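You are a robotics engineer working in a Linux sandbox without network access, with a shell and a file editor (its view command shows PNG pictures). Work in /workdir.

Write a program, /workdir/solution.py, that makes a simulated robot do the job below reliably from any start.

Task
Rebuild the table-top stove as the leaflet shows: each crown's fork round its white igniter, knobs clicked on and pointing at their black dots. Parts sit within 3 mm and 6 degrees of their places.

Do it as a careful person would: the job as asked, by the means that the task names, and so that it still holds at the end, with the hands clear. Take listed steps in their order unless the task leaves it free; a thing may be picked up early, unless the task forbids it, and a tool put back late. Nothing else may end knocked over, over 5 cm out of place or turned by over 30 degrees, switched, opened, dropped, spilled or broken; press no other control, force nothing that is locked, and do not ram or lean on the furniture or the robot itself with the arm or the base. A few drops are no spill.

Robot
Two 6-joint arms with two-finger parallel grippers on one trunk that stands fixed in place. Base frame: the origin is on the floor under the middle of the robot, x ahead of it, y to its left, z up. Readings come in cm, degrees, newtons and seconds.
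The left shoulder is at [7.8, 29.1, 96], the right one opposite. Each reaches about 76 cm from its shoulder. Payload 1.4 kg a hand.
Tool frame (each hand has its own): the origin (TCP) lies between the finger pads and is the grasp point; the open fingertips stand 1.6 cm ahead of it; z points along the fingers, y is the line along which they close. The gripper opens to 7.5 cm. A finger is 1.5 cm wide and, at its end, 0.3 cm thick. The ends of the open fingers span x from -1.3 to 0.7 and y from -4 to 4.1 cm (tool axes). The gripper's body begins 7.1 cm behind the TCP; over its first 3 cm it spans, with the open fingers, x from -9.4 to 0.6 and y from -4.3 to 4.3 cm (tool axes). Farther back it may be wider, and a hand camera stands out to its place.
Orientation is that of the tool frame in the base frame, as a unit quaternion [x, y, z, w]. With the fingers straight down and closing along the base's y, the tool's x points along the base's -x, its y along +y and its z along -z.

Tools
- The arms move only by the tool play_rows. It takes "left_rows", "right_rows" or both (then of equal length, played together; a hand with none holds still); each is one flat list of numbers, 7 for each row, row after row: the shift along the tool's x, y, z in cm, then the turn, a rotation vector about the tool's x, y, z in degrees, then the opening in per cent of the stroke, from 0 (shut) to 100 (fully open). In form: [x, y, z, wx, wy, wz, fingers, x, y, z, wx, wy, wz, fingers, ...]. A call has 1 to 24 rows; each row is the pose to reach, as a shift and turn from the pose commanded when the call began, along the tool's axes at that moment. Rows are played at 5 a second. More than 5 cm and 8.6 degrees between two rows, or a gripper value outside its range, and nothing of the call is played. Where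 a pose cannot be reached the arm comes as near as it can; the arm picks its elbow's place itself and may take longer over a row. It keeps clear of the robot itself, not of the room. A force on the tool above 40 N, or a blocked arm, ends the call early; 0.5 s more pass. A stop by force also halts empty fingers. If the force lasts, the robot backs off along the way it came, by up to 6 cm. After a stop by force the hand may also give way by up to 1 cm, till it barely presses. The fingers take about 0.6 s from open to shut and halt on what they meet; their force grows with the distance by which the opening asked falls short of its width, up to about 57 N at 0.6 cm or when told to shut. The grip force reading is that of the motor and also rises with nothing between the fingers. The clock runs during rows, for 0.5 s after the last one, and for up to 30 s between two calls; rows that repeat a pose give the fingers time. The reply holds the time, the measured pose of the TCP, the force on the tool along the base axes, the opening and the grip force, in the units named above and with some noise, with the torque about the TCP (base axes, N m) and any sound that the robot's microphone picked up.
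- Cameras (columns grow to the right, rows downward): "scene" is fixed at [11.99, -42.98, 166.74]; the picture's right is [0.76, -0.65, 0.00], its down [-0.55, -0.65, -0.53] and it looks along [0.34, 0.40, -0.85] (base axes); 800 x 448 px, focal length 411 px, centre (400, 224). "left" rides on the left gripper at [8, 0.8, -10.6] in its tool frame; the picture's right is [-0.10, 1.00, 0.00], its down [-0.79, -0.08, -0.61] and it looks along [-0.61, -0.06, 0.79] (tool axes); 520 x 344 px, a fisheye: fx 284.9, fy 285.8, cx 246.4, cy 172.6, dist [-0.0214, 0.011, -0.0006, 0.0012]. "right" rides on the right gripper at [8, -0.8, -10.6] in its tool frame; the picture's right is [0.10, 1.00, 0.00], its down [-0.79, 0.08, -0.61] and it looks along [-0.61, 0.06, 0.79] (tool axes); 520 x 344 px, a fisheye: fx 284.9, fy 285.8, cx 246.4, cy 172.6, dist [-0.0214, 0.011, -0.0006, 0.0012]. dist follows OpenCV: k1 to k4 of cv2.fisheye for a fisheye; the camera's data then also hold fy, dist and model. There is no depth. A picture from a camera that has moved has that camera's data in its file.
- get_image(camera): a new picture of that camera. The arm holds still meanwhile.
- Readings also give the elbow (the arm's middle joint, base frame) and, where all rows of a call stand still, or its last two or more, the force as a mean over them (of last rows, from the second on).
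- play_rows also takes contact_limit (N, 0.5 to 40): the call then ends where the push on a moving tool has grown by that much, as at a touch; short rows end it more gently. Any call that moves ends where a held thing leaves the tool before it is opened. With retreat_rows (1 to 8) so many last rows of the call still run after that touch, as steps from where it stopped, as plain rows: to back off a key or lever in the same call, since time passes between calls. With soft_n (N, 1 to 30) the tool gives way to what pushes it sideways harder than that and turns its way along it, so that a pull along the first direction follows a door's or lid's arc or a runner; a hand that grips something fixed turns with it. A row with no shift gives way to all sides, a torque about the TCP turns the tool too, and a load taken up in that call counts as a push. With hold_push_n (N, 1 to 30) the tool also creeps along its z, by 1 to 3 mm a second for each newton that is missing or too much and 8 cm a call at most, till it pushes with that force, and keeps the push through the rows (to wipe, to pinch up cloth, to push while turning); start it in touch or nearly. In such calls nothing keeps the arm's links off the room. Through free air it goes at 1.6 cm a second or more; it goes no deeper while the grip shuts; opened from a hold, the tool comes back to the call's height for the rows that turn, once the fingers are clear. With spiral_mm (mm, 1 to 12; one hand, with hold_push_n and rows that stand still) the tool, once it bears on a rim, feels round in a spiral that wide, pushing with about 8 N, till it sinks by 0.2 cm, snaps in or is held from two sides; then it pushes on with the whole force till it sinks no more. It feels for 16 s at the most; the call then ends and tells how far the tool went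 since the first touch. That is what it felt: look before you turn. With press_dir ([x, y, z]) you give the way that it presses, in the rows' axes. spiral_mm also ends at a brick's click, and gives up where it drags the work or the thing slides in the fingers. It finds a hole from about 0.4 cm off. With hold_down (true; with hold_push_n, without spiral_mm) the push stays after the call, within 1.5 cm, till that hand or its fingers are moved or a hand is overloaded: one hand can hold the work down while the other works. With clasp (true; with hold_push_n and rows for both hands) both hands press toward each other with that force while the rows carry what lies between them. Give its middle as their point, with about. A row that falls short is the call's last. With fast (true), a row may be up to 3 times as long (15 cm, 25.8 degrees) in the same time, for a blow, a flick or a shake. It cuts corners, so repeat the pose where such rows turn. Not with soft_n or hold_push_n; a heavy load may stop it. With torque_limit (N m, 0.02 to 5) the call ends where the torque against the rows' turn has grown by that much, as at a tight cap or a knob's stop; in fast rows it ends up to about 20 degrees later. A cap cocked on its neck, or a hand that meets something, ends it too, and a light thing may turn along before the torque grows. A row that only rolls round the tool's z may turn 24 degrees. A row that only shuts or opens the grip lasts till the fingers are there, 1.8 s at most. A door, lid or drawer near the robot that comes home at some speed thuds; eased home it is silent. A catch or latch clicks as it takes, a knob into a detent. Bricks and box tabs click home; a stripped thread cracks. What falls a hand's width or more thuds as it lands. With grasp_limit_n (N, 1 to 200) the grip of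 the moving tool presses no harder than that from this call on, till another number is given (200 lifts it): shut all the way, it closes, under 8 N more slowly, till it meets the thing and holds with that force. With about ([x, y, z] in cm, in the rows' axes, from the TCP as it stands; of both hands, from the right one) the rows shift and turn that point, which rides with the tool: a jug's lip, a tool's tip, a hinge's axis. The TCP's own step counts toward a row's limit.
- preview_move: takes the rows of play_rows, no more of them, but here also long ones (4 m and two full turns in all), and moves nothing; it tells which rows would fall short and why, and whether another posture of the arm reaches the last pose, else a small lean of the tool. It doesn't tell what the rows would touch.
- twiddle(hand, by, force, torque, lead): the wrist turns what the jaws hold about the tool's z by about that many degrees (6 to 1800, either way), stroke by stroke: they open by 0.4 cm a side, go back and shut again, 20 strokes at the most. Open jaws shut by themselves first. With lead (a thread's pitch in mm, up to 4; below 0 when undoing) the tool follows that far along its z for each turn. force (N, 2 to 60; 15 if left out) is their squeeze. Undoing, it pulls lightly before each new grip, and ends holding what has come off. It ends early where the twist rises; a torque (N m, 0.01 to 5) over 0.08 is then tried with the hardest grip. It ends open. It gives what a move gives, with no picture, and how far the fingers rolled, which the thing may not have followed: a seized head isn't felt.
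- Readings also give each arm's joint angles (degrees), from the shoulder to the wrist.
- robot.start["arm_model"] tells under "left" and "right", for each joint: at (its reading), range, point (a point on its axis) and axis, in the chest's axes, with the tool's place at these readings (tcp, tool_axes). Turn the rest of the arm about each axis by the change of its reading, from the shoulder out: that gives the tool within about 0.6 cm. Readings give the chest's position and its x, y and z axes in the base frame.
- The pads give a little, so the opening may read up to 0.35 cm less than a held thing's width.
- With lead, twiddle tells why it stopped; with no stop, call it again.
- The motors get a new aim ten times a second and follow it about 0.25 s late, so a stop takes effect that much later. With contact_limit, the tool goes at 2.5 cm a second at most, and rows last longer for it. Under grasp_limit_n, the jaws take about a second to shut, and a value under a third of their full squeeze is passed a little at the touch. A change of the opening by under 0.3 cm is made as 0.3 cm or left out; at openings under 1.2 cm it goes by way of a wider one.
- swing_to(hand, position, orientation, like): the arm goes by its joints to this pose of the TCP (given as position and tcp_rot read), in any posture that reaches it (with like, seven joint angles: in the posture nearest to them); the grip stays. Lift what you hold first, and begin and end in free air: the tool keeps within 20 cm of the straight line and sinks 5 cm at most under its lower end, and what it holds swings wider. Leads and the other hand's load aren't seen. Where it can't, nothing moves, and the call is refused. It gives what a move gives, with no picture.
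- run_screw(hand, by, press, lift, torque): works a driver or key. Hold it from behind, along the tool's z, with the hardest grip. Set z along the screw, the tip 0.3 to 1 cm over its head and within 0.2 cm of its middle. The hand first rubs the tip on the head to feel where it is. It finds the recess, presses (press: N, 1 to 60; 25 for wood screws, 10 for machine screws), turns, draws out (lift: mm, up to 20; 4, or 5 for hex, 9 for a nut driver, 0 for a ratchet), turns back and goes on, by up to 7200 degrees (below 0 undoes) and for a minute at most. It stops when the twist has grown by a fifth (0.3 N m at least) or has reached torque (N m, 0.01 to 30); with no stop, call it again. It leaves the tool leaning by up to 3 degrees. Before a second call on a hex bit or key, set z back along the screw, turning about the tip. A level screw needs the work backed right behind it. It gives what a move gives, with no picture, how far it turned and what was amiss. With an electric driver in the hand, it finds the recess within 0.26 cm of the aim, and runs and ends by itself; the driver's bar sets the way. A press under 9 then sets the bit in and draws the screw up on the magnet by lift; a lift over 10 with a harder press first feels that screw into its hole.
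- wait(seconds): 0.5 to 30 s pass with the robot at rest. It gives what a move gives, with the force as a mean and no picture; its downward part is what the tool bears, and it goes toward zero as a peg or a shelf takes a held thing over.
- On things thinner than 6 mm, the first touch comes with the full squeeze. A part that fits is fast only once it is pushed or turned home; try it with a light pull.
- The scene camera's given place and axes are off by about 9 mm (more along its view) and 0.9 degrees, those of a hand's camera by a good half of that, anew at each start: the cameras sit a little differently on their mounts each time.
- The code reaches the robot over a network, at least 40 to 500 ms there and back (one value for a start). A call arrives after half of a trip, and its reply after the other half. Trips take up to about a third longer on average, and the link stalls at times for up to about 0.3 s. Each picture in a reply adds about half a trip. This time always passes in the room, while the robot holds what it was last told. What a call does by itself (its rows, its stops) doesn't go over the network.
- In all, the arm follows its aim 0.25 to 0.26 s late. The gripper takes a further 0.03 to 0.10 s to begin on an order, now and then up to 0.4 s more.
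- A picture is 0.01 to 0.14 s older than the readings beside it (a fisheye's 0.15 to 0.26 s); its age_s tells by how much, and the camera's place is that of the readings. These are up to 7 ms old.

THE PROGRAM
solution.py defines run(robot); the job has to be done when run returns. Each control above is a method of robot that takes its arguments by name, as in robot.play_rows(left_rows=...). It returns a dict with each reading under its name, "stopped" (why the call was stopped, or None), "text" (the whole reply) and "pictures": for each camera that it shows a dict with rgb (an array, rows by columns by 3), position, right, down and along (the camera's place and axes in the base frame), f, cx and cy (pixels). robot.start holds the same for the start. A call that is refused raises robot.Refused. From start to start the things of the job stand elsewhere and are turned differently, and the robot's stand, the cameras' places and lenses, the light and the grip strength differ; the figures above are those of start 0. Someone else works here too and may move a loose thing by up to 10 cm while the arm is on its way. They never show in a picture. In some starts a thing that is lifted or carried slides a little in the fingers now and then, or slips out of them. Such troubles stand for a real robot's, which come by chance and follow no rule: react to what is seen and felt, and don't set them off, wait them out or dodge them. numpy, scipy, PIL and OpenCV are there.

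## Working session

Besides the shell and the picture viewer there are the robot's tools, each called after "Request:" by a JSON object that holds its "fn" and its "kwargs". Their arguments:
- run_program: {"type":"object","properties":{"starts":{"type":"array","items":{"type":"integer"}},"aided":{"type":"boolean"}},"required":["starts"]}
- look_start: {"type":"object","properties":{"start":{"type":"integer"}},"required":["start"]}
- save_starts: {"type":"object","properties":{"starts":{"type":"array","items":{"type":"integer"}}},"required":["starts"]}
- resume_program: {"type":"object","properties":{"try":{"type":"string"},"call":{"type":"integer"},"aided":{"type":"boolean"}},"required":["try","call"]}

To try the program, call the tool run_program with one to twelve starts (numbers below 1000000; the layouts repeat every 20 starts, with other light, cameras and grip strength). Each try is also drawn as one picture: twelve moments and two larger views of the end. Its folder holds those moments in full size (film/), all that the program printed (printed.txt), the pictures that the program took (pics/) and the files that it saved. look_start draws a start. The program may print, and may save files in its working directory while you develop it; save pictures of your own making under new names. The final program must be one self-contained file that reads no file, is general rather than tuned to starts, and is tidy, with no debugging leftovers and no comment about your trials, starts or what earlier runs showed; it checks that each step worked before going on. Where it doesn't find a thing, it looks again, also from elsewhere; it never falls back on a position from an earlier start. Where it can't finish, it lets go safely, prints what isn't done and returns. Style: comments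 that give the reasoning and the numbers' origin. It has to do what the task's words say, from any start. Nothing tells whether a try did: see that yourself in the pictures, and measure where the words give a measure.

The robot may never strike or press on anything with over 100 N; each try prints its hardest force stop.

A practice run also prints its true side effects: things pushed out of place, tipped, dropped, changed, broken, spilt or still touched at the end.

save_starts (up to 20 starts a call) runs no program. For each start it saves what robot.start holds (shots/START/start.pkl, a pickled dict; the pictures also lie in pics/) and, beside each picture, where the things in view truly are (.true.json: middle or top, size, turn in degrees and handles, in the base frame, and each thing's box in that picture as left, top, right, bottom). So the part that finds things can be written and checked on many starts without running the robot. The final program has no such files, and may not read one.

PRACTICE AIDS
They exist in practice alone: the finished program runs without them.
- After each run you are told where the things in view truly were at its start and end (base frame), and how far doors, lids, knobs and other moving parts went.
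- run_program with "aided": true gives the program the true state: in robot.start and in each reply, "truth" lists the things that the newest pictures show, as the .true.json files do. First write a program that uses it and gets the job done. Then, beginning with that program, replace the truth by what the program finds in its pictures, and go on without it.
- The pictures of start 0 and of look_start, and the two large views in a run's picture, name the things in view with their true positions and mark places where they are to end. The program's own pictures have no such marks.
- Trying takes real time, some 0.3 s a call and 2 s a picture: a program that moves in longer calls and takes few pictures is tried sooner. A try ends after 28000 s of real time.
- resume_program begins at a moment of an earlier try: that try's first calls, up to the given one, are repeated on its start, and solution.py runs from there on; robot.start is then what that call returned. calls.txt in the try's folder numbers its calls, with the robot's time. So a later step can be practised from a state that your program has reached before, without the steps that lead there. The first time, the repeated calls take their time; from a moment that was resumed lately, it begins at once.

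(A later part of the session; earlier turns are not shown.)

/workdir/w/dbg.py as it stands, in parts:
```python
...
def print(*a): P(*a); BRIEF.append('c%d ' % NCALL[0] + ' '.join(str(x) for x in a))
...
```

Request:
{"fn": "run_program", "kwargs": {"starts": [120,121,122,123,124,125,126,127,128,129], "aided": false}}

```text
start 120: the program ran to its end; ended at 788 s after 581 calls; force stops 0; side effects: none; picture: runs/046_start120/film.png
truly, at the start (base frame, cm): table-top stove middle [60.2, 2.4, 77.4], turned -90.0 degrees; large burner crown middle [41.9, 14.1, 74.8], turned -141.0 degrees; large burner disc middle [56.9, -27.7, 74.6], turned -79.0 degrees; pan support middle [63.3, 34.8, 76.1], turned 157.0 degrees; small burner crown middle [40.8, -2.6, 74.8], turned 164.0 degrees; small burner disc middle [54.3, -35.8, 74.6], turned 89.0 degrees; pan support middle [72.9, -30.4, 76.1], turned -98.0 degrees; medium burner crown middle [43.7, 5.0, 74.8], turned 89.0 degrees; medium burner disc middle [43.0, -26.6, 74.6], turned -151.0 degrees; pan support middle [46.3, 37.1, 76.1], turned -97.0 degrees; red stove knob middle [41.0, 23.2, 75.2], turned -104.0 degrees; red stove knob middle [40.6, -10.1, 75.2], turned -109.0 degrees; red stove knob middle [42.6, -16.7, 75.2], turned -49.0 degrees
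truly, at the end (base frame, cm): table-top stove middle [60.2, 2.4, 77.4], turned -90.0 degrees; large burner crown middle [62.5, 16.4, 80.2], turned -90.0 degrees; large burner disc middle [63.1, 16.4, 81.0], turned -34.0 degrees; pan support middle [63.1, 16.4, 80.9], turned 90.0 degrees; small burner crown middle [62.6, 2.3, 80.2], turned -89.0 degrees; small burner disc middle [63.3, 2.3, 81.0], turned 134.0 degrees; pan support middle [63.3, -11.7, 80.9], turned -91.0 degrees; medium burner crown middle [62.6, -11.7, 80.2], turned -89.0 degrees; medium burner disc middle [63.2, -11.7, 81.0], turned -137.0 degrees; pan support middle [63.1, 2.3, 80.9], turned -180.0 degrees; red stove knob middle [52.6, 16.3, 80.2], turned -90.0 degrees; red stove knob middle [52.6, 2.3, 80.2], turned -92.0 degrees; red stove knob middle [52.6, -11.7, 80.2], turned -89.0 degrees
Setback: the knob does not lie as it was seen before.

start 121: the program ran to its end; ended at 771 s after 507 calls; force stops 0; side effects: none; picture: runs/046_start121/film.png
truly, at the start (base frame, cm): table-top stove middle [59.4, -7.3, 77.4], turned -89.0 degrees; large burner crown middle [42.5, 4.7, 74.8], turned -159.0 degrees; large burner disc middle [50.6, -34.6, 74.6], turned -106.0 degrees; pan support middle [68.2, 23.4, 76.1], turned 81.0 degrees; small burner crown middle [41.3, -13.0, 74.8], turned -21.0 degrees; small burner disc middle [59.2, -39.7, 74.6], turned -156.0 degrees; pan support middle [78.6, -38.4, 76.1], turned 13.0 degrees; medium burner crown middle [41.9, -4.9, 74.8], turned 89.0 degrees; medium burner disc middle [42.0, -35.7, 74.6], turned -15.0 degrees; pan support middle [47.3, 30.1, 76.1], turned 18.0 degrees; red stove knob middle [42.1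, 14.9, 75.2], turned 57.0 degrees; red stove knob middle [41.1, -21.3, 75.2], turned -104.0 degrees; red stove knob middle [39.7, -28.4, 75.2], turned 61.0 degrees
truly, at the end (base frame, cm): table-top stove middle [59.4, -7.3, 77.4], turned -89.0 degrees; large burner crown middle [61.5, 6.8, 80.2], turned -90.0 degrees; large burner disc middle [62.0, 6.8, 81.0], turned -107.0 degrees; pan support middle [62.3, -7.2, 80.9], turned 91.0 degrees; small burner crown middle [61.8, -7.2, 80.2], turned -88.0 degrees; small burner disc middle [62.4, -7.1, 81.0], turned -95.0 degrees; pan support middle [62.7, -21.2, 80.9], turned 91.0 degrees; medium burner crown middle [62.1, -21.2, 80.2], turned -89.0 degrees; medium burner disc middle [62.7, -21.1, 81.0], turned 30.0 degrees; pan support middle [62.0, 6.7, 80.9], turned 2.0 degrees; red stove knob middle [51.8, -7.4, 80.2], turned -88.0 degrees; red stove knob middle [51.5, 6.6, 80.2], turned -87.0 degrees; red stove knob middle [52.0, -21.4, 80.2], turned -89.0 degrees

start 122: the program ran to its end; ended at 959 s after 540 calls; force stops 0; side effects: none; picture: runs/046_start122/film.png
truly, at the start (base frame, cm): table-top stove middle [56.6, 5.3, 77.4], turned -91.0 degrees; large burner crown middle [40.2, 17.3, 74.8], turned 0.0 degrees; large burner disc middle [52.7, -32.9, 74.6], turned -106.0 degrees; pan support middle [60.7, 37.3, 76.1], turned 130.0 degrees; small burner crown middle [35.9, 0.5, 74.8], turned -89.0 degrees; small burner disc middle [46.6, -23.0, 74.6], turned -58.0 degrees; pan support middle [67.1, -28.2, 76.1], turned -117.0 degrees; medium burner crown middle [40.0, 8.0, 74.8], turned 82.0 degrees; medium burner disc middle [43.7, -33.1, 74.6], turned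 161.0 degrees; pan support middle [41.0, 39.0, 76.1], turned -129.0 degrees; red stove knob middle [33.3, 26.6, 75.2], turned -79.0 degrees; red stove knob middle [39.4, -9.8, 75.2], turned 62.0 degrees; red stove knob middle [39.6, -22.9, 75.2], turned -18.0 degrees
truly, at the end (base frame, cm): table-top stove middle [56.6, 5.3, 77.4], turned -91.0 degrees; large burner crown middle [59.1, 19.3, 80.2], turned -91.0 degrees; large burner disc middle [59.7, 19.2, 81.0], turned -90.0 degrees; pan support middle [59.7, 19.2, 80.9], turned 89.0 degrees; small burner crown middle [59.0, 5.3, 80.2], turned -91.0 degrees; small burner disc middle [59.6, 5.3, 81.0], turned -44.0 degrees; pan support middle [59.3, -8.8, 80.9], turned -91.0 degrees; medium burner crown middle [58.8, -8.8, 80.2], turned -90.0 degrees; medium burner disc middle [59.4, -8.7, 81.0], turned -154.0 degrees; pan support middle [59.5, 5.3, 80.9], turned 180.0 degrees; red stove knob middle [49.1, 19.4, 80.2], turned -90.0 degrees; red stove knob middle [49.0, 5.4, 80.2], turned -92.0 degrees; red stove knob middle [48.8, -8.6, 80.2], turned -90.0 degrees
Setback: the knob does not lie as it was seen before.

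start 123: the program ran to its end; ended at 819 s after 546 calls; force stops 0; side effects: none; picture: runs/046_start123/film.png
truly, at the start (base frame, cm): table-top stove middle [60.4, -1.8, 77.4], turned -89.0 degrees; large burner crown middle [42.4, 9.5, 74.8], turned -60.0 degrees; large burner disc middle [51.9, -31.4, 74.6], turned -87.0 degrees; pan support middle [70.6, 28.4, 76.1], turned -1.0 degrees; small burner crown middle [40.0, -7.4, 74.8], turned -81.0 degrees; small burner disc middle [52.7, -41.1, 74.6], turned 74.0 degrees; pan support middle [66.7, -33.6, 76.1], turned 125.0 degrees; medium burner crown middle [41.2, 0.4, 74.8], turned 93.0 degrees; medium burner disc middle [40.3, -36.7, 74.6], turned -139.0 degrees; pan support middle [54.3, 31.9, 76.1], turned -89.0 degrees; red stove knob middle [40.5, 23.7, 75.2], turned -21.0 degrees; red stove knob middle [40.4, -15.7, 75.2], turned -118.0 degrees; red stove knob middle [44.6, -29.1, 75.2], turned -179.0 degrees
truly, at the end (base frame, cm): table-top stove middle [60.4, -1.8, 77.4], turned -89.0 degrees; large burner crown middle [62.5, 12.2, 80.2], turned -89.0 degrees; large burner disc middle [63.1, 12.2, 81.0], turned -57.0 degrees; pan support middle [63.3, -1.9, 80.9], turned 1.0 degrees; small burner crown middle [62.8, -1.8, 80.2], turned -90.0 degrees; small burner disc middle [63.4, -1.7, 81.0], turned 134.0 degrees; pan support middle [63.5, -15.9, 80.9], turned -179.0 degrees; medium burner crown middle [63.0, -15.8, 80.2], turned -87.0 degrees; medium burner disc middle [63.7, -15.7, 81.0], turned -80.0 degrees; pan support middle [63.1, 12.3, 80.9], turned -179.0 degrees; red stove knob middle [52.5, 12.0, 80.2], turned -89.0 degrees; red stove knob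 middle [53.0, -16.0, 80.2], turned -89.0 degrees; red stove knob middle [52.8, -2.0, 80.2], turned -89.0 degrees
Setback: the medium crown does not lie as it was seen before.

start 124: the program ran to its end; ended at 850 s after 591 calls; force stops 0; side effects: none; picture: runs/046_start124/film.png
truly, at the start (base frame, cm): table-top stove middle [55.8, 0.1, 77.4], turned -90.0 degrees; large burner crown middle [38.3, 9.5, 74.8], turned -167.0 degrees; large burner disc middle [46.1, -28.2, 74.6], turned 109.0 degrees; pan support middle [70.4, 32.9, 76.1], turned 97.0 degrees; small burner crown middle [39.3, -9.0, 74.8], turned -143.0 degrees; small burner disc middle [54.4, -35.6, 74.6], turned 166.0 degrees; pan support middle [72.4, -35.0, 76.1], turned -35.0 degrees; medium burner crown middle [38.7, 1.0, 74.8], turned 91.0 degrees; medium burner disc middle [40.3, -38.5, 74.6], turned 156.0 degrees; pan support middle [41.3, 35.6, 76.1], turned -155.0 degrees; red stove knob middle [40.5, 23.0, 75.2], turned 34.0 degrees; red stove knob middle [35.7, -16.7, 75.2], turned -101.0 degrees; red stove knob middle [36.6, -30.3, 75.2], turned 143.0 degrees
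truly, at the end (base frame, cm): table-top stove middle [55.8, 0.1, 77.4], turned -90.0 degrees; large burner crown middle [58.2, 14.1, 80.2], turned -90.0 degrees; large burner disc middle [58.9, 14.1, 81.0], turned 124.0 degrees; pan support middle [58.8, 0.0, 80.9], turned 90.0 degrees; small burner crown middle [58.2, 0.1, 80.2], turned -91.0 degrees; small burner disc middle [58.8, 0.2, 81.0], turned -134.0 degrees; pan support middle [58.7, -14.0, 80.9], turned 0.0 degrees; medium burner crown middle [58.1, -13.9, 80.2], turned -90.0 degrees; medium burner disc middle [58.7, -13.9, 81.0], turned -174.0 degrees; pan support middle [58.8, 14.0, 80.9], turned 179.0 degrees; red stove knob middle [48.2, 14.1, 80.2], turned -90.0 degrees; red stove knob middle [48.2, 0.1, 80.2], turned -89.0 degrees; red stove knob middle [48.1, -13.9, 80.2], turned -91.0 degrees
Setback: the large crown does not lie as it was seen before.
Setback: the small crown sits askew.

start 125: the program ran to its end; ended at 771 s after 531 calls; force stops 0; side effects: none; picture: runs/046_start125/film.png
truly, at the start (base frame, cm): table-top stove middle [60.8, -8.6, 77.4], turned -90.0 degrees; large burner crown middle [42.9, 2.9, 74.8], turned -163.0 degrees; large burner disc middle [54.5, -36.2, 74.6], turned -111.0 degrees; pan support middle [71.4, 24.7, 76.1], turned 158.0 degrees; small burner crown middle [42.0, -12.9, 74.8], turned -25.0 degrees; small burner disc middle [58.4, -45.1, 74.6], turned 25.0 degrees; pan support middle [71.7, -40.8, 76.1], turned 50.0 degrees; medium burner crown middle [41.4, -5.5, 74.8], turned 89.0 degrees; medium burner disc middle [43.4, -36.7, 74.6], turned -167.0 degrees; pan support middle [51.1, 26.3, 76.1], turned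 129.0 degrees; red stove knob middle [44.9, 12.6, 75.2], turned 180.0 degrees; red stove knob middle [40.2, -20.6, 75.2], turned -119.0 degrees; red stove knob middle [40.8, -28.0, 75.2], turned -40.0 degrees
truly, at the end (base frame, cm): table-top stove middle [60.8, -8.6, 77.4], turned -90.0 degrees; large burner crown middle [63.3, 5.4, 80.2], turned -90.0 degrees; large burner disc middle [64.0, 5.4, 81.0], turned -20.0 degrees; pan support middle [63.8, -8.6, 80.9], turned 90.0 degrees; small burner crown middle [63.2, -8.6, 80.2], turned -90.0 degrees; small burner disc middle [63.9, -8.6, 81.0], turned 71.0 degrees; pan support middle [63.7, -22.7, 80.9], turned 90.0 degrees; medium burner crown middle [63.1, -22.6, 80.2], turned -91.0 degrees; medium burner disc middle [63.8, -22.6, 81.0], turned -137.0 degrees; pan support middle [63.8, 5.5, 80.9], turned 90.0 degrees; red stove knob middle [53.3, 5.5, 80.2], turned -90.0 degrees; red stove knob middle [53.2, -8.5, 80.2], turned -90.0 degrees; red stove knob middle [53.1, -22.5, 80.2], turned -90.0 degrees

start 126: the program ran to its end; ended at 758 s after 512 calls; force stops 0; side effects: none; picture: runs/046_start126/film.png
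truly, at the start (base frame, cm): table-top stove middle [56.3, -0.7, 77.4], turned -91.0 degrees; large burner crown middle [39.3, 8.0, 74.8], turned 156.0 degrees; large burner disc middle [52.7, -31.6, 74.6], turned -58.0 degrees; pan support middle [66.4, 32.5, 76.1], turned -89.0 degrees; small burner crown middle [33.3, -7.5, 74.8], turned 150.0 degrees; small burner disc middle [35.3, -32.2, 74.6], turned 123.0 degrees; pan support middle [69.6, -33.0, 76.1], turned 37.0 degrees; medium burner crown middle [37.8, -0.7, 74.8], turned 90.0 degrees; medium burner disc middle [42.7, -37.6, 74.6], turned -102.0 degrees; pan support middle [45.4, 34.5, 76.1], turned -177.0 degrees; red stove knob middle [37.7, 19.0, 75.2], turned 77.0 degrees; red stove knob middle [41.6, -6.4, 75.2], turned 179.0 degrees; red stove knob middle [35.1, -25.1, 75.2], turned 163.0 degrees
truly, at the end (base frame, cm): table-top stove middle [56.3, -0.7, 77.4], turned -91.0 degrees; large burner crown middle [58.8, 13.3, 80.2], turned -91.0 degrees; large burner disc middle [59.5, 13.4, 81.0], turned -28.0 degrees; pan support middle [59.3, -0.9, 80.9], turned -91.0 degrees; small burner crown middle [58.7, -0.7, 80.2], turned -90.0 degrees; small burner disc middle [59.4, -0.7, 81.0], turned -132.0 degrees; pan support middle [59.2, -14.6, 80.9], turned 89.0 degrees; medium burner crown middle [58.5, -14.7, 80.2], turned -90.0 degrees; medium burner disc middle [59.1, -14.7, 81.0], turned -57.0 degrees; pan support middle [59.3, 13.3, 80.9], turned 89.0 degrees; red stove knob middle [48.8, 13.4, 80.2], turned -91.0 degrees; red stove knob middle [48.7, -0.6, 80.2], turned -90.0 degrees; red stove knob middle [48.6, -14.6, 80.2], turned -91.0 degrees

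start 127: the program ran to its end; ended at 901 s after 662 calls; force stops 0; side effects: none; picture: runs/046_start127/film.png
truly, at the start (base frame, cm): table-top stove middle [65.3, -3.5, 77.4], turned -89.0 degrees; large burner crown middle [46.8, 9.8, 74.8], turned 124.0 degrees; large burner disc middle [56.7, -31.5, 74.6], turned -124.0 degrees; pan support middle [67.1, 30.6, 76.1], turned -68.0 degrees; small burner crown middle [46.6, -8.7, 74.8], turned -175.0 degrees; small burner disc middle [45.5, -30.3, 74.6], turned -9.0 degrees; pan support middle [75.8, -33.8, 76.1], turned -5.0 degrees; medium burner crown middle [47.5, 0.2, 74.8], turned 95.0 degrees; medium burner disc middle [51.7, -41.8, 74.6], turned -132.0 degrees; pan support middle [49.1, 32.5, 76.1], turned 76.0 degrees; red stove knob middle [48.0, 19.1, 75.2], turned -69.0 degrees; red stove knob middle [44.7, -15.2, 75.2], turned -104.0 degrees; red stove knob middle [49.9, -21.6, 75.2], turned -99.0 degrees
truly, at the end (base frame, cm): table-top stove middle [65.3, -3.5, 77.4], turned -89.0 degrees; large burner crown middle [67.4, 10.6, 80.2], turned -89.0 degrees; large burner disc middle [68.1, 10.6, 81.0], turned -35.0 degrees; pan support middle [68.0, 10.6, 80.9], turned -89.0 degrees; small burner crown middle [67.8, -3.4, 80.2], turned -88.0 degrees; small burner disc middle [68.4, -3.4, 81.0], turned -8.0 degrees; pan support middle [68.6, -17.5, 80.9], turned 2.0 degrees; medium burner crown middle [68.1, -17.4, 80.2], turned -88.0 degrees; medium burner disc middle [68.8, -17.4, 81.0], turned -87.0 degrees; pan support middle [68.4, -3.4, 80.9], turned 2.0 degrees; red stove knob middle [57.4, 10.3, 80.2], turned -89.0 degrees; red stove knob middle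 [57.7, -3.7, 80.2], turned -86.0 degrees; red stove knob middle [58.1, -17.7, 80.2], turned -89.0 degrees
Setback: the large disc does not lie as it was seen before.
Setback: the right arm did not get there: stopped in row 5 (right hand): the held thing left the tool; the commanded pose is now the measured one.

start 128: the program ran to its end; ended at 831 s after 605 calls; force stops 0; side effects: none; picture: runs/046_start128/film.png
truly, at the start (base frame, cm): table-top stove middle [60.0, -1.0, 77.4], turned -90.0 degrees; large burner crown middle [42.2, 11.0, 74.8], turned 135.0 degrees; large burner disc middle [48.8, -27.8, 74.6], turned -85.0 degrees; pan support middle [63.3, 31.8, 76.1], turned -135.0 degrees; small burner crown middle [41.3, -8.8, 74.8], turned -53.0 degrees; small burner disc middle [54.0, -36.7, 74.6], turned 24.0 degrees; pan support middle [66.3, -33.0, 76.1], turned -160.0 degrees; medium burner crown middle [41.8, -1.5, 74.8], turned 90.0 degrees; medium burner disc middle [39.0, -37.0, 74.6], turned -133.0 degrees; pan support middle [44.7, 33.8, 76.1], turned 92.0 degrees; red stove knob middle [41.4, 20.9, 75.2], turned -16.0 degrees; red stove knob middle [40.1, -15.6, 75.2], turned -105.0 degrees; red stove knob middle [40.6, -26.5, 75.2], turned -67.0 degrees
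truly, at the end (base frame, cm): table-top stove middle [60.0, -1.0, 77.4], turned -90.0 degrees; large burner crown middle [62.4, 13.1, 80.2], turned -91.0 degrees; large burner disc middle [63.1, 13.1, 81.0], turned -114.0 degrees; pan support middle [62.9, 13.1, 80.9], turned 180.0 degrees; small burner crown middle [62.4, -0.9, 80.2], turned -90.0 degrees; small burner disc middle [63.1, -0.9, 81.0], turned 69.0 degrees; pan support middle [62.9, -15.0, 80.9], turned -90.0 degrees; medium burner crown middle [62.4, -14.9, 80.2], turned -90.0 degrees; medium burner disc middle [63.0, -14.9, 81.0], turned -73.0 degrees; pan support middle [63.0, -1.0, 80.9], turned 0.0 degrees; red stove knob middle [52.4, 13.0, 80.2], turned -90.0 degrees; red stove knob middle [52.4, -1.0, 80.2], turned -89.0 degrees; red stove knob middle [52.4, -15.0, 80.2], turned -90.0 degrees

start 129: the program ran to its end; ended at 1097 s after 641 calls; force stops 0; side effects: none; picture: runs/046_start129/film.png
truly, at the start (base frame, cm): table-top stove middle [66.1, -12.0, 77.4], turned -91.0 degrees; large burner crown middle [47.2, -1.1, 74.8], turned -155.0 degrees; large burner disc middle [55.0, -41.5, 74.6], turned -66.0 degrees; pan support middle [71.1, 22.5, 76.1], turned -103.0 degrees; small burner crown middle [49.7, -21.7, 74.8], turned 139.0 degrees; small burner disc middle [56.2, -49.8, 74.6], turned 8.0 degrees; pan support middle [72.4, -44.5, 76.1], turned -21.0 degrees; medium burner crown middle [47.9, -11.2, 74.8], turned 178.0 degrees; medium burner disc middle [42.3, -47.3, 74.6], turned 69.0 degrees; pan support middle [51.8, 20.1, 76.1], turned -51.0 degrees; red stove knob middle [49.1, 7.4, 75.2], turned -51.0 degrees; red stove knob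 middle [42.2, -29.3, 75.2], turned 75.0 degrees; red stove knob middle [49.1, -33.4, 75.2], turned -47.0 degrees
truly, at the end (base frame, cm): table-top stove middle [66.1, -12.0, 77.4], turned -91.0 degrees; large burner crown middle [68.7, 2.0, 80.2], turned -91.0 degrees; large burner disc middle [69.3, 2.0, 81.0], turned -36.0 degrees; pan support middle [69.1, -12.0, 80.9], turned 179.0 degrees; small burner crown middle [68.6, -12.0, 80.2], turned -90.0 degrees; small burner disc middle [69.2, -11.9, 81.0], turned 68.0 degrees; pan support middle [68.8, -26.0, 80.9], turned -1.0 degrees; medium burner crown middle [68.4, -26.0, 80.2], turned -91.0 degrees; medium burner disc middle [69.0, -26.0, 81.0], turned 114.0 degrees; pan support middle [69.3, 2.1, 80.9], turned -91.0 degrees; red stove knob middle [58.7, 2.1, 80.2], turned -92.0 degrees; red stove knob middle [58.5, -11.9, 80.2], turned -90.0 degrees; red stove knob middle [58.3, -25.9, 80.2], turned -91.0 degrees
```

```bash
cd /workdir && cat src/*.py | diff - solution.py && echo same && wc -l solution.py && ls runs | tail -15 && ls runs/046_start120* && ls runs/046_start120*/film && grep -n -i -E "truth|open\(|\.save|imwrite|pickle|debug|start [0-9]" solution.py
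```

```text
same
1835 solution.py
043_start116
043_start117
043_start118
043_start119
045_start113
046_start120
046_start121
046_start122
046_start123
046_start124
046_start125
046_start126
046_start127
046_start128
046_start129
calls.txt
film
film.png
pics
printed.txt
solution.py
00_0s.png
01_45s.png
02_72s.png
03_103s.png
04_133s.png
05_195s.png
06_243s.png
07_344s.png
08_428s.png
09_592s.png
10_692s.png
11_788s.png
```

```bash
cd /workdir && python3 -c "
from PIL import Image
import glob
ims=[]
for d in sorted(glob.glob('runs/046_start12*')):
    f=sorted(glob.glob(d+'/film/*.png'))
    a=Image.open(f[0]).convert('RGB'); b=Image.open(f[-1]).convert('RGB')
    print(d,a.size,f[-1])
    ims.append((a,b))
w,h=ims[0][0].size
s=400/w
W,H=int(w*s),int(h*s)
out=Image.new('RGB',(W*4,H*5))
for i,(a,b) in enumerate(ims):
    out.paste(a.resize((W,H)),((i%2)*2*W,(i//2)*H))
    out.paste(b.resize((W,H)),((i%2)*2*W+W,(i//2)*H))
out.save('/tmp/ba046.png'); print(out.size)
"; diff runs/046_start120/solution.py solution.py && echo identical
```

```text
runs/046_start120 (640, 400) runs/046_start120/film/11_788s.png
runs/046_start121 (640, 400) runs/046_start121/film/11_771s.png
runs/046_start122 (640, 400) runs/046_start122/film/11_959s.png
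runs/046_start123 (640, 400) runs/046_start123/film/11_819s.png
runs/046_start124 (640, 400) runs/046_start124/film/11_850s.png
runs/046_start125 (640, 400) runs/046_start125/film/11_771s.png
runs/046_start126 (640, 400) runs/046_start126/film/11_758s.png
runs/046_start127 (640, 400) runs/046_start127/film/11_901s.png
runs/046_start128 (640, 400) runs/046_start128/film/11_831s.png
runs/046_start129 (640, 400) runs/046_start129/film/11_1097s.png
(1600, 1250)
identical
```

View /tmp/ba046.png

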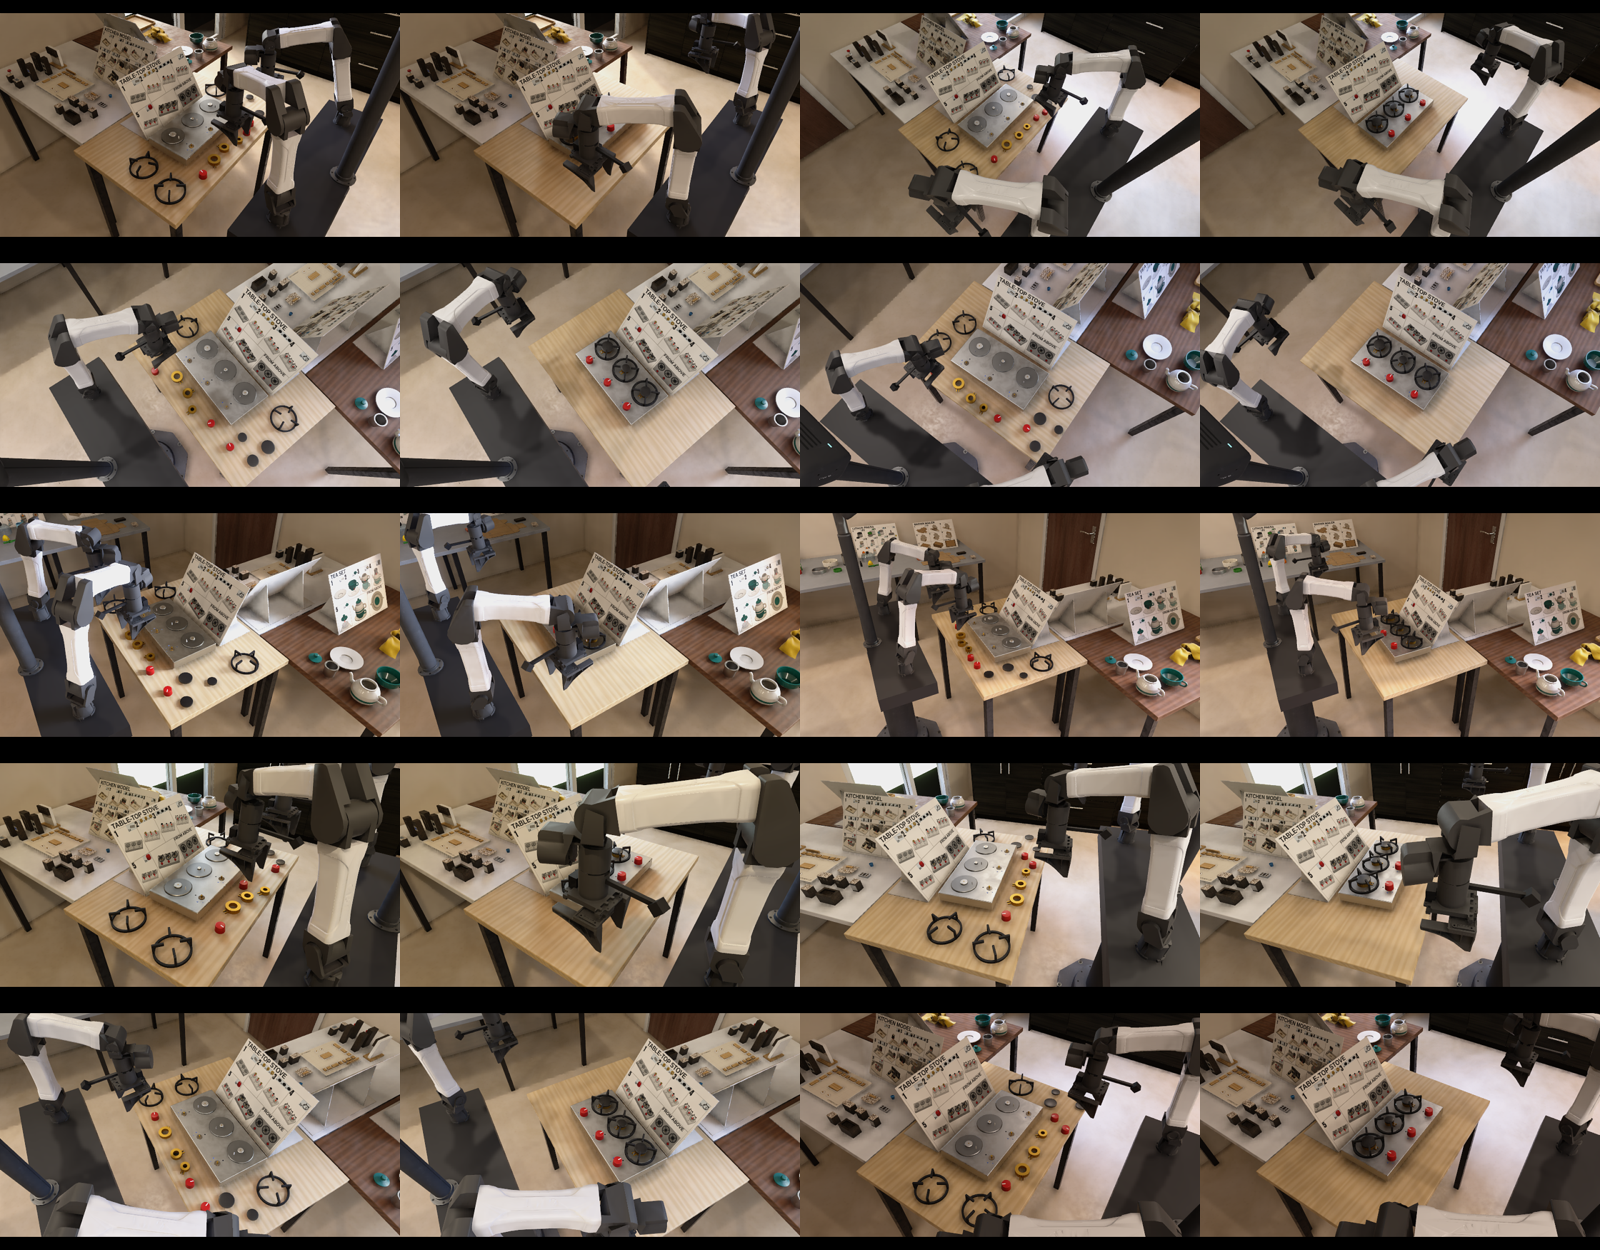

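Request:
{"fn": "run_program", "kwargs": {"starts": [130,131,132,133,134,135,136,137,138,139], "aided": false}}

```text
start 130: the program ran to its end; ended at 817 s after 561 calls; force stops 0; side effects: none; picture: runs/047_start130/film.png
truly, at the start (base frame, cm): table-top stove middle [61.2, -11.4, 77.4], turned -93.0 degrees; large burner crown middle [41.7, -1.5, 74.8], turned 147.0 degrees; large burner disc middle [47.7, -48.4, 74.6], turned 77.0 degrees; pan support middle [72.2, 21.6, 76.1], turned -88.0 degrees; small burner crown middle [43.5, -22.4, 74.8], turned -17.0 degrees; small burner disc middle [39.9, -44.4, 74.6], turned -98.0 degrees; pan support middle [66.0, -44.7, 76.1], turned -39.0 degrees; medium burner crown middle [42.2, -11.1, 74.8], turned 109.0 degrees; medium burner disc middle [51.0, -39.5, 74.6], turned -38.0 degrees; pan support middle [53.1, 23.0, 76.1], turned 6.0 degrees; red stove knob middle [44.8, 11.8, 75.2], turned -166.0 degrees; red stove knob middle [37.3, -28.9, 75.2], turned 169.0 degrees; red stove knob middle [44.4, -31.7, 75.2], turned -132.0 degrees
truly, at the end (base frame, cm): table-top stove middle [61.2, -11.4, 77.4], turned -93.0 degrees; large burner crown middle [64.2, 2.6, 80.2], turned -93.0 degrees; large burner disc middle [64.9, 2.5, 81.0], turned 152.0 degrees; pan support middle [64.1, -11.5, 80.9], turned -93.0 degrees; small burner crown middle [63.5, -11.5, 80.2], turned -92.0 degrees; small burner disc middle [64.2, -11.5, 81.0], turned -22.0 degrees; pan support middle [63.5, -25.4, 80.9], turned -3.0 degrees; medium burner crown middle [62.9, -25.4, 80.2], turned -92.0 degrees; medium burner disc middle [63.5, -25.4, 81.0], turned -23.0 degrees; pan support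 middle [64.8, 2.5, 80.9], turned -3.0 degrees; red stove knob middle [54.2, 3.0, 80.2], turned -92.0 degrees; red stove knob middle [52.9, -25.0, 80.2], turned -93.0 degrees; red stove knob middle [53.6, -11.0, 80.2], turned -92.0 degrees
Setback: the right arm did not get there: stopped in row 5 (right hand): the held thing left the tool; the commanded pose is now the measured one.

start 131: the program ran to its end; ended at 837 s after 515 calls; force stops 0; side effects: none; picture: runs/047_start131/film.png
truly, at the start (base frame, cm): table-top stove middle [56.4, -6.1, 77.4], turned -91.0 degrees; large burner crown middle [38.0, 3.0, 74.8], turned -163.0 degrees; large burner disc middle [51.1, -34.8, 74.6], turned -124.0 degrees; pan support middle [65.8, 27.7, 76.1], turned 138.0 degrees; small burner crown middle [40.3, -13.6, 74.8], turned -159.0 degrees; small burner disc middle [40.5, -41.7, 74.6], turned -46.0 degrees; pan support middle [64.6, -37.0, 76.1], turned 88.0 degrees; medium burner crown middle [37.7, -6.1, 74.8], turned 91.0 degrees; medium burner disc middle [47.7, -44.9, 74.6], turned 96.0 degrees; pan support middle [41.1, 26.0, 76.1], turned -39.0 degrees; red stove knob middle [38.1, 11.7, 75.2], turned -75.0 degrees; red stove knob middle [34.5, -21.6, 75.2], turned 106.0 degrees; red stove knob middle [38.2, -31.9, 75.2], turned -20.0 degrees
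truly, at the end (base frame, cm): table-top stove middle [56.4, -6.1, 77.4], turned -91.0 degrees; large burner crown middle [58.9, 7.8, 80.2], turned -90.0 degrees; large burner disc middle [59.6, 7.9, 81.0], turned -109.0 degrees; pan support middle [59.5, 7.9, 80.9], turned 89.0 degrees; small burner crown middle [58.8, -6.1, 80.2], turned -90.0 degrees; small burner disc middle [59.5, -6.1, 81.0], turned 30.0 degrees; pan support middle [59.3, -20.0, 80.9], turned 180.0 degrees; medium burner crown middle [58.6, -20.2, 80.2], turned -90.0 degrees; medium burner disc middle [59.2, -20.1, 81.0], turned 142.0 degrees; pan support middle [59.3, -6.1, 80.9], turned -1.0 degrees; red stove knob middle [48.9, 8.0, 80.2], turned -90.0 degrees; red stove knob middle [48.8, -6.0, 80.2], turned -90.0 degrees; red stove knob middle [48.7, -20.0, 80.2], turned -90.0 degrees
Setback: the left arm did not get there: stopped in row 5 (left hand): the held thing left the tool; the commanded pose is now the measured one.

start 132: the program ran to its end; ended at 906 s after 595 calls; force stops 0; side effects: none; picture: runs/047_start132/film.png
truly, at the start (base frame, cm): table-top stove middle [65.0, 4.0, 77.4], turned -90.0 degrees; large burner crown middle [46.5, 15.0, 74.8], turned -25.0 degrees; large burner disc middle [47.6, -25.4, 74.6], turned -8.0 degrees; pan support middle [70.6, 36.0, 76.1], turned 142.0 degrees; small burner crown middle [49.0, -2.6, 74.8], turned -41.0 degrees; small burner disc middle [42.5, -33.7, 74.6], turned 23.0 degrees; pan support middle [70.4, -28.0, 76.1], turned -44.0 degrees; medium burner crown middle [48.6, 5.6, 74.8], turned 97.0 degrees; medium burner disc middle [50.8, -37.7, 74.6], turned 79.0 degrees; pan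 support middle [51.7, 36.6, 76.1], turned 126.0 degrees; red stove knob middle [48.8, 23.6, 75.2], turned 43.0 degrees; red stove knob middle [49.6, -10.6, 75.2], turned -121.0 degrees; red stove knob middle [45.8, -17.8, 75.2], turned -43.0 degrees
truly, at the end (base frame, cm): table-top stove middle [65.0, 4.0, 77.4], turned -90.0 degrees; large burner crown middle [67.4, 18.0, 80.2], turned -91.0 degrees; large burner disc middle [68.0, 18.0, 81.0], turned 37.0 degrees; pan support middle [67.9, 18.0, 80.9], turned 90.0 degrees; small burner crown middle [67.4, 4.0, 80.2], turned -91.0 degrees; small burner disc middle [68.1, 4.0, 81.0], turned 8.0 degrees; pan support middle [68.0, -10.0, 80.9], turned -1.0 degrees; medium burner crown middle [67.4, -9.9, 80.2], turned -88.0 degrees; medium burner disc middle [68.1, -9.9, 81.0], turned 94.0 degrees; pan support middle [67.9, 4.1, 80.9], turned 90.0 degrees; red stove knob middle [57.4, 4.0, 80.2], turned -90.0 degrees; red stove knob middle [57.4, 18.0, 80.2], turned -91.0 degrees; red stove knob middle [57.4, -10.0, 80.2], turned -90.0 degrees
Setback: the small crown does not lie as it was seen before.
Setback: the small crown does not lie as it was seen before.

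start 133: the program ran to its end; ended at 763 s after 553 calls; force stops 0; side effects: none; picture: runs/047_start133/film.png
truly, at the start (base frame, cm): table-top stove middle [56.1, 9.5, 77.4], turned -89.0 degrees; large burner crown middle [37.6, 17.5, 74.8], turned 95.0 degrees; large burner disc middle [59.6, -21.2, 74.6], turned -91.0 degrees; pan support middle [65.8, 44.6, 76.1], turned 178.0 degrees; small burner crown middle [36.7, 1.0, 74.8], turned -30.0 degrees; small burner disc middle [41.2, -26.8, 74.6], turned 142.0 degrees; pan support middle [77.7, -27.8, 76.1], turned 152.0 degrees; medium burner crown middle [38.9, 9.1, 74.8], turned -147.0 degrees; medium burner disc middle [36.0, -19.6, 74.6], turned -95.0 degrees; pan support middle [43.1, 42.4, 76.1], turned -118.0 degrees; red stove knob middle [38.6, 29.3, 75.2], turned -83.0 degrees; red stove knob middle [36.7, -6.0, 75.2], turned -110.0 degrees; red stove knob middle [48.0, -19.9, 75.2], turned -63.0 degrees
truly, at the end (base frame, cm): table-top stove middle [56.1, 9.5, 77.4], turned -89.0 degrees; large burner crown middle [58.1, 23.6, 80.2], turned -89.0 degrees; large burner disc middle [58.7, 23.6, 81.0], turned -76.0 degrees; pan support middle [59.5, -4.4, 80.9], turned 92.0 degrees; small burner crown middle [58.5, 9.6, 80.2], turned -89.0 degrees; small burner disc middle [59.2, 9.6, 81.0], turned 157.0 degrees; pan support middle [59.0, 9.5, 80.9], turned -179.0 degrees; medium burner crown middle [58.8, -4.4, 80.2], turned -88.0 degrees; medium burner disc middle [59.4, -4.4, 81.0], turned -110.0 degrees; pan support middle [58.7, 23.6, 80.9], turned -179.0 degrees; red stove knob middle [48.2, 23.3, 80.2], turned -88.0 degrees; red stove knob middle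 [48.5, 9.3, 80.2], turned -89.0 degrees; red stove knob middle [48.8, -4.7, 80.2], turned -89.0 degrees
Setback: the large crown does not lie as it was seen before.

start 134: the program ran to its end; ended at 960 s after 564 calls; force stops 0; side effects: none; picture: runs/047_start134/film.png
truly, at the start (base frame, cm): table-top stove middle [59.4, 4.8, 77.4], turned -91.0 degrees; large burner crown middle [42.1, 13.7, 74.8], turned 114.0 degrees; large burner disc middle [57.3, -33.0, 74.6], turned -126.0 degrees; pan support middle [72.6, 36.7, 76.1], turned -23.0 degrees; small burner crown middle [43.0, -3.2, 74.8], turned -32.0 degrees; small burner disc middle [47.0, -27.4, 74.6], turned 114.0 degrees; pan support middle [72.6, -29.8, 76.1], turned 101.0 degrees; medium burner crown middle [40.5, 4.9, 74.8], turned 99.0 degrees; medium burner disc middle [39.1, -28.0, 74.6], turned -119.0 degrees; pan support middle [51.3, 35.7, 76.1], turned -170.0 degrees; red stove knob middle [43.2, 24.4, 75.2], turned -75.0 degrees; red stove knob middle [42.0, -11.0, 75.2], turned -113.0 degrees; red stove knob middle [41.4, -19.3, 75.2], turned -33.0 degrees
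truly, at the end (base frame, cm): table-top stove middle [59.4, 4.8, 77.4], turned -91.0 degrees; large burner crown middle [62.0, 18.8, 80.2], turned -91.0 degrees; large burner disc middle [62.7, 18.7, 81.0], turned -65.0 degrees; pan support middle [62.3, 4.8, 80.9], turned -90.0 degrees; small burner crown middle [61.8, 4.8, 80.2], turned -91.0 degrees; small burner disc middle [62.4, 4.8, 81.0], turned 128.0 degrees; pan support middle [62.0, -9.2, 80.9], turned 179.0 degrees; medium burner crown middle [61.5, -9.2, 80.2], turned -91.0 degrees; medium burner disc middle [62.1, -9.3, 81.0], turned -89.0 degrees; pan support middle [62.6, 18.8, 80.9], turned 89.0 degrees; red stove knob middle [52.0, 19.0, 80.2], turned -90.0 degrees; red stove knob middle [51.8, 5.0, 80.2], turned -91.0 degrees; red stove knob middle [51.6, -9.0, 80.2], turned -91.0 degrees

start 135: the program ran to its end; ended at 898 s after 579 calls; force stops 0; side effects: none; picture: runs/047_start135/film.png
truly, at the start (base frame, cm): table-top stove middle [60.0, -6.0, 77.4], turned -90.0 degrees; large burner crown middle [43.8, 5.2, 74.8], turned 167.0 degrees; large burner disc middle [51.9, -32.5, 74.6], turned -78.0 degrees; pan support middle [78.0, 25.3, 76.1], turned -79.0 degrees; small burner crown middle [44.5, -14.4, 74.8], turned -70.0 degrees; small burner disc middle [50.0, -43.0, 74.6], turned 108.0 degrees; pan support middle [64.9, -39.6, 76.1], turned -21.0 degrees; medium burner crown middle [40.7, -4.1, 74.8], turned 74.0 degrees; medium burner disc middle [42.5, -35.3, 74.6], turned 3.0 degrees; pan support middle [46.9, 30.8, 76.1], turned -120.0 degrees; red stove knob middle [41.5, 17.5, 75.2], turned -152.0 degrees; red stove knob middle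 [42.0, -21.0, 75.2], turned -110.0 degrees; red stove knob middle [43.5, -27.5, 75.2], turned -40.0 degrees
truly, at the end (base frame, cm): table-top stove middle [60.0, -6.0, 77.4], turned -90.0 degrees; large burner crown middle [62.4, 8.0, 80.2], turned -90.0 degrees; large burner disc middle [63.1, 8.0, 81.0], turned 12.0 degrees; pan support middle [63.0, -6.1, 80.9], turned -90.0 degrees; small burner crown middle [62.4, -5.9, 80.2], turned -90.0 degrees; small burner disc middle [63.1, -5.9, 81.0], turned 168.0 degrees; pan support middle [63.0, -19.9, 80.9], turned 0.0 degrees; medium burner crown middle [62.4, -20.0, 80.2], turned -90.0 degrees; medium burner disc middle [63.0, -20.0, 81.0], turned 33.0 degrees; pan support middle [62.9, 8.1, 80.9], turned 180.0 degrees; red stove knob middle [52.4, 8.0, 80.2], turned -91.0 degrees; red stove knob middle [52.4, -20.0, 80.2], turned -90.0 degrees; red stove knob middle [52.4, -6.0, 80.2], turned -91.0 degrees
Setback: the knob does not lie as it was seen before.

start 136: the program ran to its end; ended at 793 s after 584 calls; force stops 0; side effects: none; picture: runs/047_start136/film.png
truly, at the start (base frame, cm): table-top stove middle [56.5, -8.5, 77.4], turned -91.0 degrees; large burner crown middle [35.7, 2.3, 74.8], turned -163.0 degrees; large burner disc middle [35.2, -40.6, 74.6], turned -116.0 degrees; pan support middle [62.2, 25.4, 76.1], turned -86.0 degrees; small burner crown middle [35.7, -15.8, 74.8], turned -46.0 degrees; small burner disc middle [46.2, -43.2, 74.6], turned 44.0 degrees; pan support middle [67.2, -40.9, 76.1], turned 43.0 degrees; medium burner crown middle [34.7, -5.7, 74.8], turned 92.0 degrees; medium burner disc middle [47.0, -35.8, 74.6], turned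 177.0 degrees; pan support middle [43.4, 27.1, 76.1], turned -128.0 degrees; red stove knob middle [40.4, 12.5, 75.2], turned 150.0 degrees; red stove knob middle [41.1, -28.6, 75.2], turned -69.0 degrees; red stove knob middle [31.9, -31.1, 75.2], turned 148.0 degrees
truly, at the end (base frame, cm): table-top stove middle [56.5, -8.5, 77.4], turned -91.0 degrees; large burner crown middle [59.2, 5.5, 80.2], turned -92.0 degrees; large burner disc middle [59.8, 5.5, 81.0], turned -177.0 degrees; pan support middle [59.4, -8.5, 80.9], turned -91.0 degrees; small burner crown middle [58.8, -8.6, 80.2], turned -91.0 degrees; small burner disc middle [59.5, -8.6, 81.0], turned 104.0 degrees; pan support middle [59.2, -22.6, 80.9], turned 89.0 degrees; medium burner crown middle [58.5, -22.6, 80.2], turned -91.0 degrees; medium burner disc middle [59.2, -22.6, 81.0], turned 139.0 degrees; pan support middle [59.7, 5.5, 80.9], turned 179.0 degrees; red stove knob middle [49.2, 5.7, 80.2], turned -92.0 degrees; red stove knob middle [48.6, -22.3, 80.2], turned -91.0 degrees; red stove knob middle [48.9, -8.3, 80.2], turned -90.0 degrees
Setback: the right arm did not get there: stopped in row 9 (right hand): the held thing left the tool; the commanded pose is now the measured one.
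Setback: the right arm did not get there: stopped in row 5 (right hand): the held thing left the tool; the commanded pose is now the measured one.

start 137: the program ran to its end; ended at 942 s after 585 calls; force stops 0; side effects: none; picture: runs/047_start137/film.png
truly, at the start (base frame, cm): table-top stove middle [55.4, 8.1, 77.4], turned -87.0 degrees; large burner crown middle [37.3, 18.2, 74.8], turned -157.0 degrees; large burner disc middle [63.5, -22.4, 74.6], turned 149.0 degrees; pan support middle [62.7, 41.5, 76.1], turned -71.0 degrees; small burner crown middle [38.3, 1.9, 74.8], turned 2.0 degrees; small burner disc middle [33.2, -24.9, 74.6], turned -137.0 degrees; pan support middle [78.9, -24.3, 76.1], turned 130.0 degrees; medium burner crown middle [38.2, 9.0, 74.8], turned 84.0 degrees; medium burner disc middle [48.7, -22.4, 74.6], turned 73.0 degrees; pan support middle [41.3, 40.1, 76.1], turned -59.0 degrees; red stove knob middle [34.3, 27.0, 75.2], turned 71.0 degrees; red stove knob middle [36.0, -5.6, 75.2], turned -112.0 degrees; red stove knob middle [36.0, -12.8, 75.2], turned -52.0 degrees
truly, at the end (base frame, cm): table-top stove middle [55.4, 8.1, 77.4], turned -87.0 degrees; large burner crown middle [57.0, 22.2, 80.2], turned -87.0 degrees; large burner disc middle [57.7, 22.2, 81.0], turned -166.0 degrees; pan support middle [59.1, -5.6, 80.9], turned -86.0 degrees; small burner crown middle [57.8, 8.2, 80.2], turned -88.0 degrees; small burner disc middle [58.5, 8.2, 81.0], turned -107.0 degrees; pan support middle [58.4, 8.1, 80.9], turned -177.0 degrees; medium burner crown middle [58.5, -5.8, 80.2], turned -86.0 degrees; medium burner disc middle [59.1, -5.7, 81.0], turned 72.0 degrees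; pan support middle [57.5, 22.2, 80.9], turned -87.0 degrees; red stove knob middle [47.8, 7.7, 80.2], turned -88.0 degrees; red stove knob middle [47.1, 21.7, 80.2], turned -87.0 degrees; red stove knob middle [48.6, -6.3, 80.2], turned -87.0 degrees

start 138: the program ran to its end; ended at 854 s after 588 calls; force stops 0; side effects: none; picture: runs/047_start138/film.png
truly, at the start (base frame, cm): table-top stove middle [59.9, -12.2, 77.4], turned -92.0 degrees; large burner crown middle [41.8, -1.5, 74.8], turned -163.0 degrees; large burner disc middle [45.7, -38.7, 74.6], turned -1.0 degrees; pan support middle [65.1, 22.0, 76.1], turned -29.0 degrees; small burner crown middle [42.9, -19.0, 74.8], turned -26.0 degrees; small burner disc middle [43.1, -46.4, 74.6], turned 64.0 degrees; pan support middle [74.3, -46.1, 76.1], turned 71.0 degrees; medium burner crown middle [43.0, -11.6, 74.8], turned 95.0 degrees; medium burner disc middle [52.9, -47.5, 74.6], turned -169.0 degrees; pan support middle [48.2, 23.2, 76.1], turned 169.0 degrees; red stove knob middle [41.7, 10.2, 75.2], turned 64.0 degrees; red stove knob middle [40.5, -27.4, 75.2], turned -105.0 degrees; red stove knob middle [38.4, -34.6, 75.2], turned 3.0 degrees
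truly, at the end (base frame, cm): table-top stove middle [59.9, -12.2, 77.4], turned -92.0 degrees; large burner crown middle [63.0, 1.7, 80.2], turned -93.0 degrees; large burner disc middle [63.6, 1.7, 81.0], turned 14.0 degrees; pan support middle [63.5, 1.7, 80.9], turned -92.0 degrees; small burner crown middle [62.3, -12.3, 80.2], turned -92.0 degrees; small burner disc middle [62.9, -12.4, 81.0], turned 141.0 degrees; pan support middle [62.9, -12.4, 80.9], turned 88.0 degrees; medium burner crown middle [61.7, -26.3, 80.2], turned -92.0 degrees; medium burner disc middle [62.3, -26.4, 81.0], turned -139.0 degrees; pan support middle [62.3, -26.3, 80.9], turned 178.0 degrees; red stove knob middle [52.4, -11.9, 80.2], turned -95.0 degrees; red stove knob middle [52.9, 2.1, 80.2], turned -90.0 degrees; red stove knob middle [51.8, -25.9, 80.2], turned -92.0 degrees
Setback: the pan support is not seen in its seat.

start 139: the program ran to its end; ended at 891 s after 562 calls; force stops 0; side effects: none; picture: runs/047_start139/film.png
truly, at the start (base frame, cm): table-top stove middle [60.0, 2.7, 77.4], turned -92.0 degrees; large burner crown middle [42.6, 13.6, 74.8], turned -160.0 degrees; large burner disc middle [47.2, -24.0, 74.6], turned -91.0 degrees; pan support middle [73.9, 35.0, 76.1], turned -143.0 degrees; small burner crown middle [40.6, -3.8, 74.8], turned -128.0 degrees; small burner disc middle [58.3, -25.8, 74.6], turned 122.0 degrees; pan support middle [73.5, -30.3, 76.1], turned -41.0 degrees; medium burner crown middle [40.2, 4.8, 74.8], turned 80.0 degrees; medium burner disc middle [43.4, -33.6, 74.6], turned -92.0 degrees; pan support middle [53.5, 35.6, 76.1], turned -85.0 degrees; red stove knob middle [44.3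, 22.5, 75.2], turned -12.0 degrees; red stove knob middle [40.8, -12.3, 75.2], turned -139.0 degrees; red stove knob middle [39.5, -25.6, 75.2], turned -93.0 degrees
truly, at the end (base frame, cm): table-top stove middle [60.0, 2.7, 77.4], turned -92.0 degrees; large burner crown middle [62.8, 16.7, 80.2], turned -92.0 degrees; large burner disc middle [63.4, 16.6, 81.0], turned -76.0 degrees; pan support middle [62.8, 2.6, 80.9], turned 178.0 degrees; small burner crown middle [62.3, 2.6, 80.2], turned -92.0 degrees; small burner disc middle [62.9, 2.6, 81.0], turned 137.0 degrees; pan support middle [62.5, -11.3, 80.9], turned -2.0 degrees; medium burner crown middle [62.0, -11.3, 80.2], turned -92.0 degrees; medium burner disc middle [62.6, -11.3, 81.0], turned -47.0 degrees; pan support middle [63.3, 16.7, 80.9], turned 178.0 degrees; red stove knob middle [52.8, 17.0, 80.2], turned -92.0 degrees; red stove knob middle [52.4, 3.0, 80.2], turned -93.0 degrees; red stove knob middle [51.9, -11.0, 80.2], turned -91.0 degrees
```

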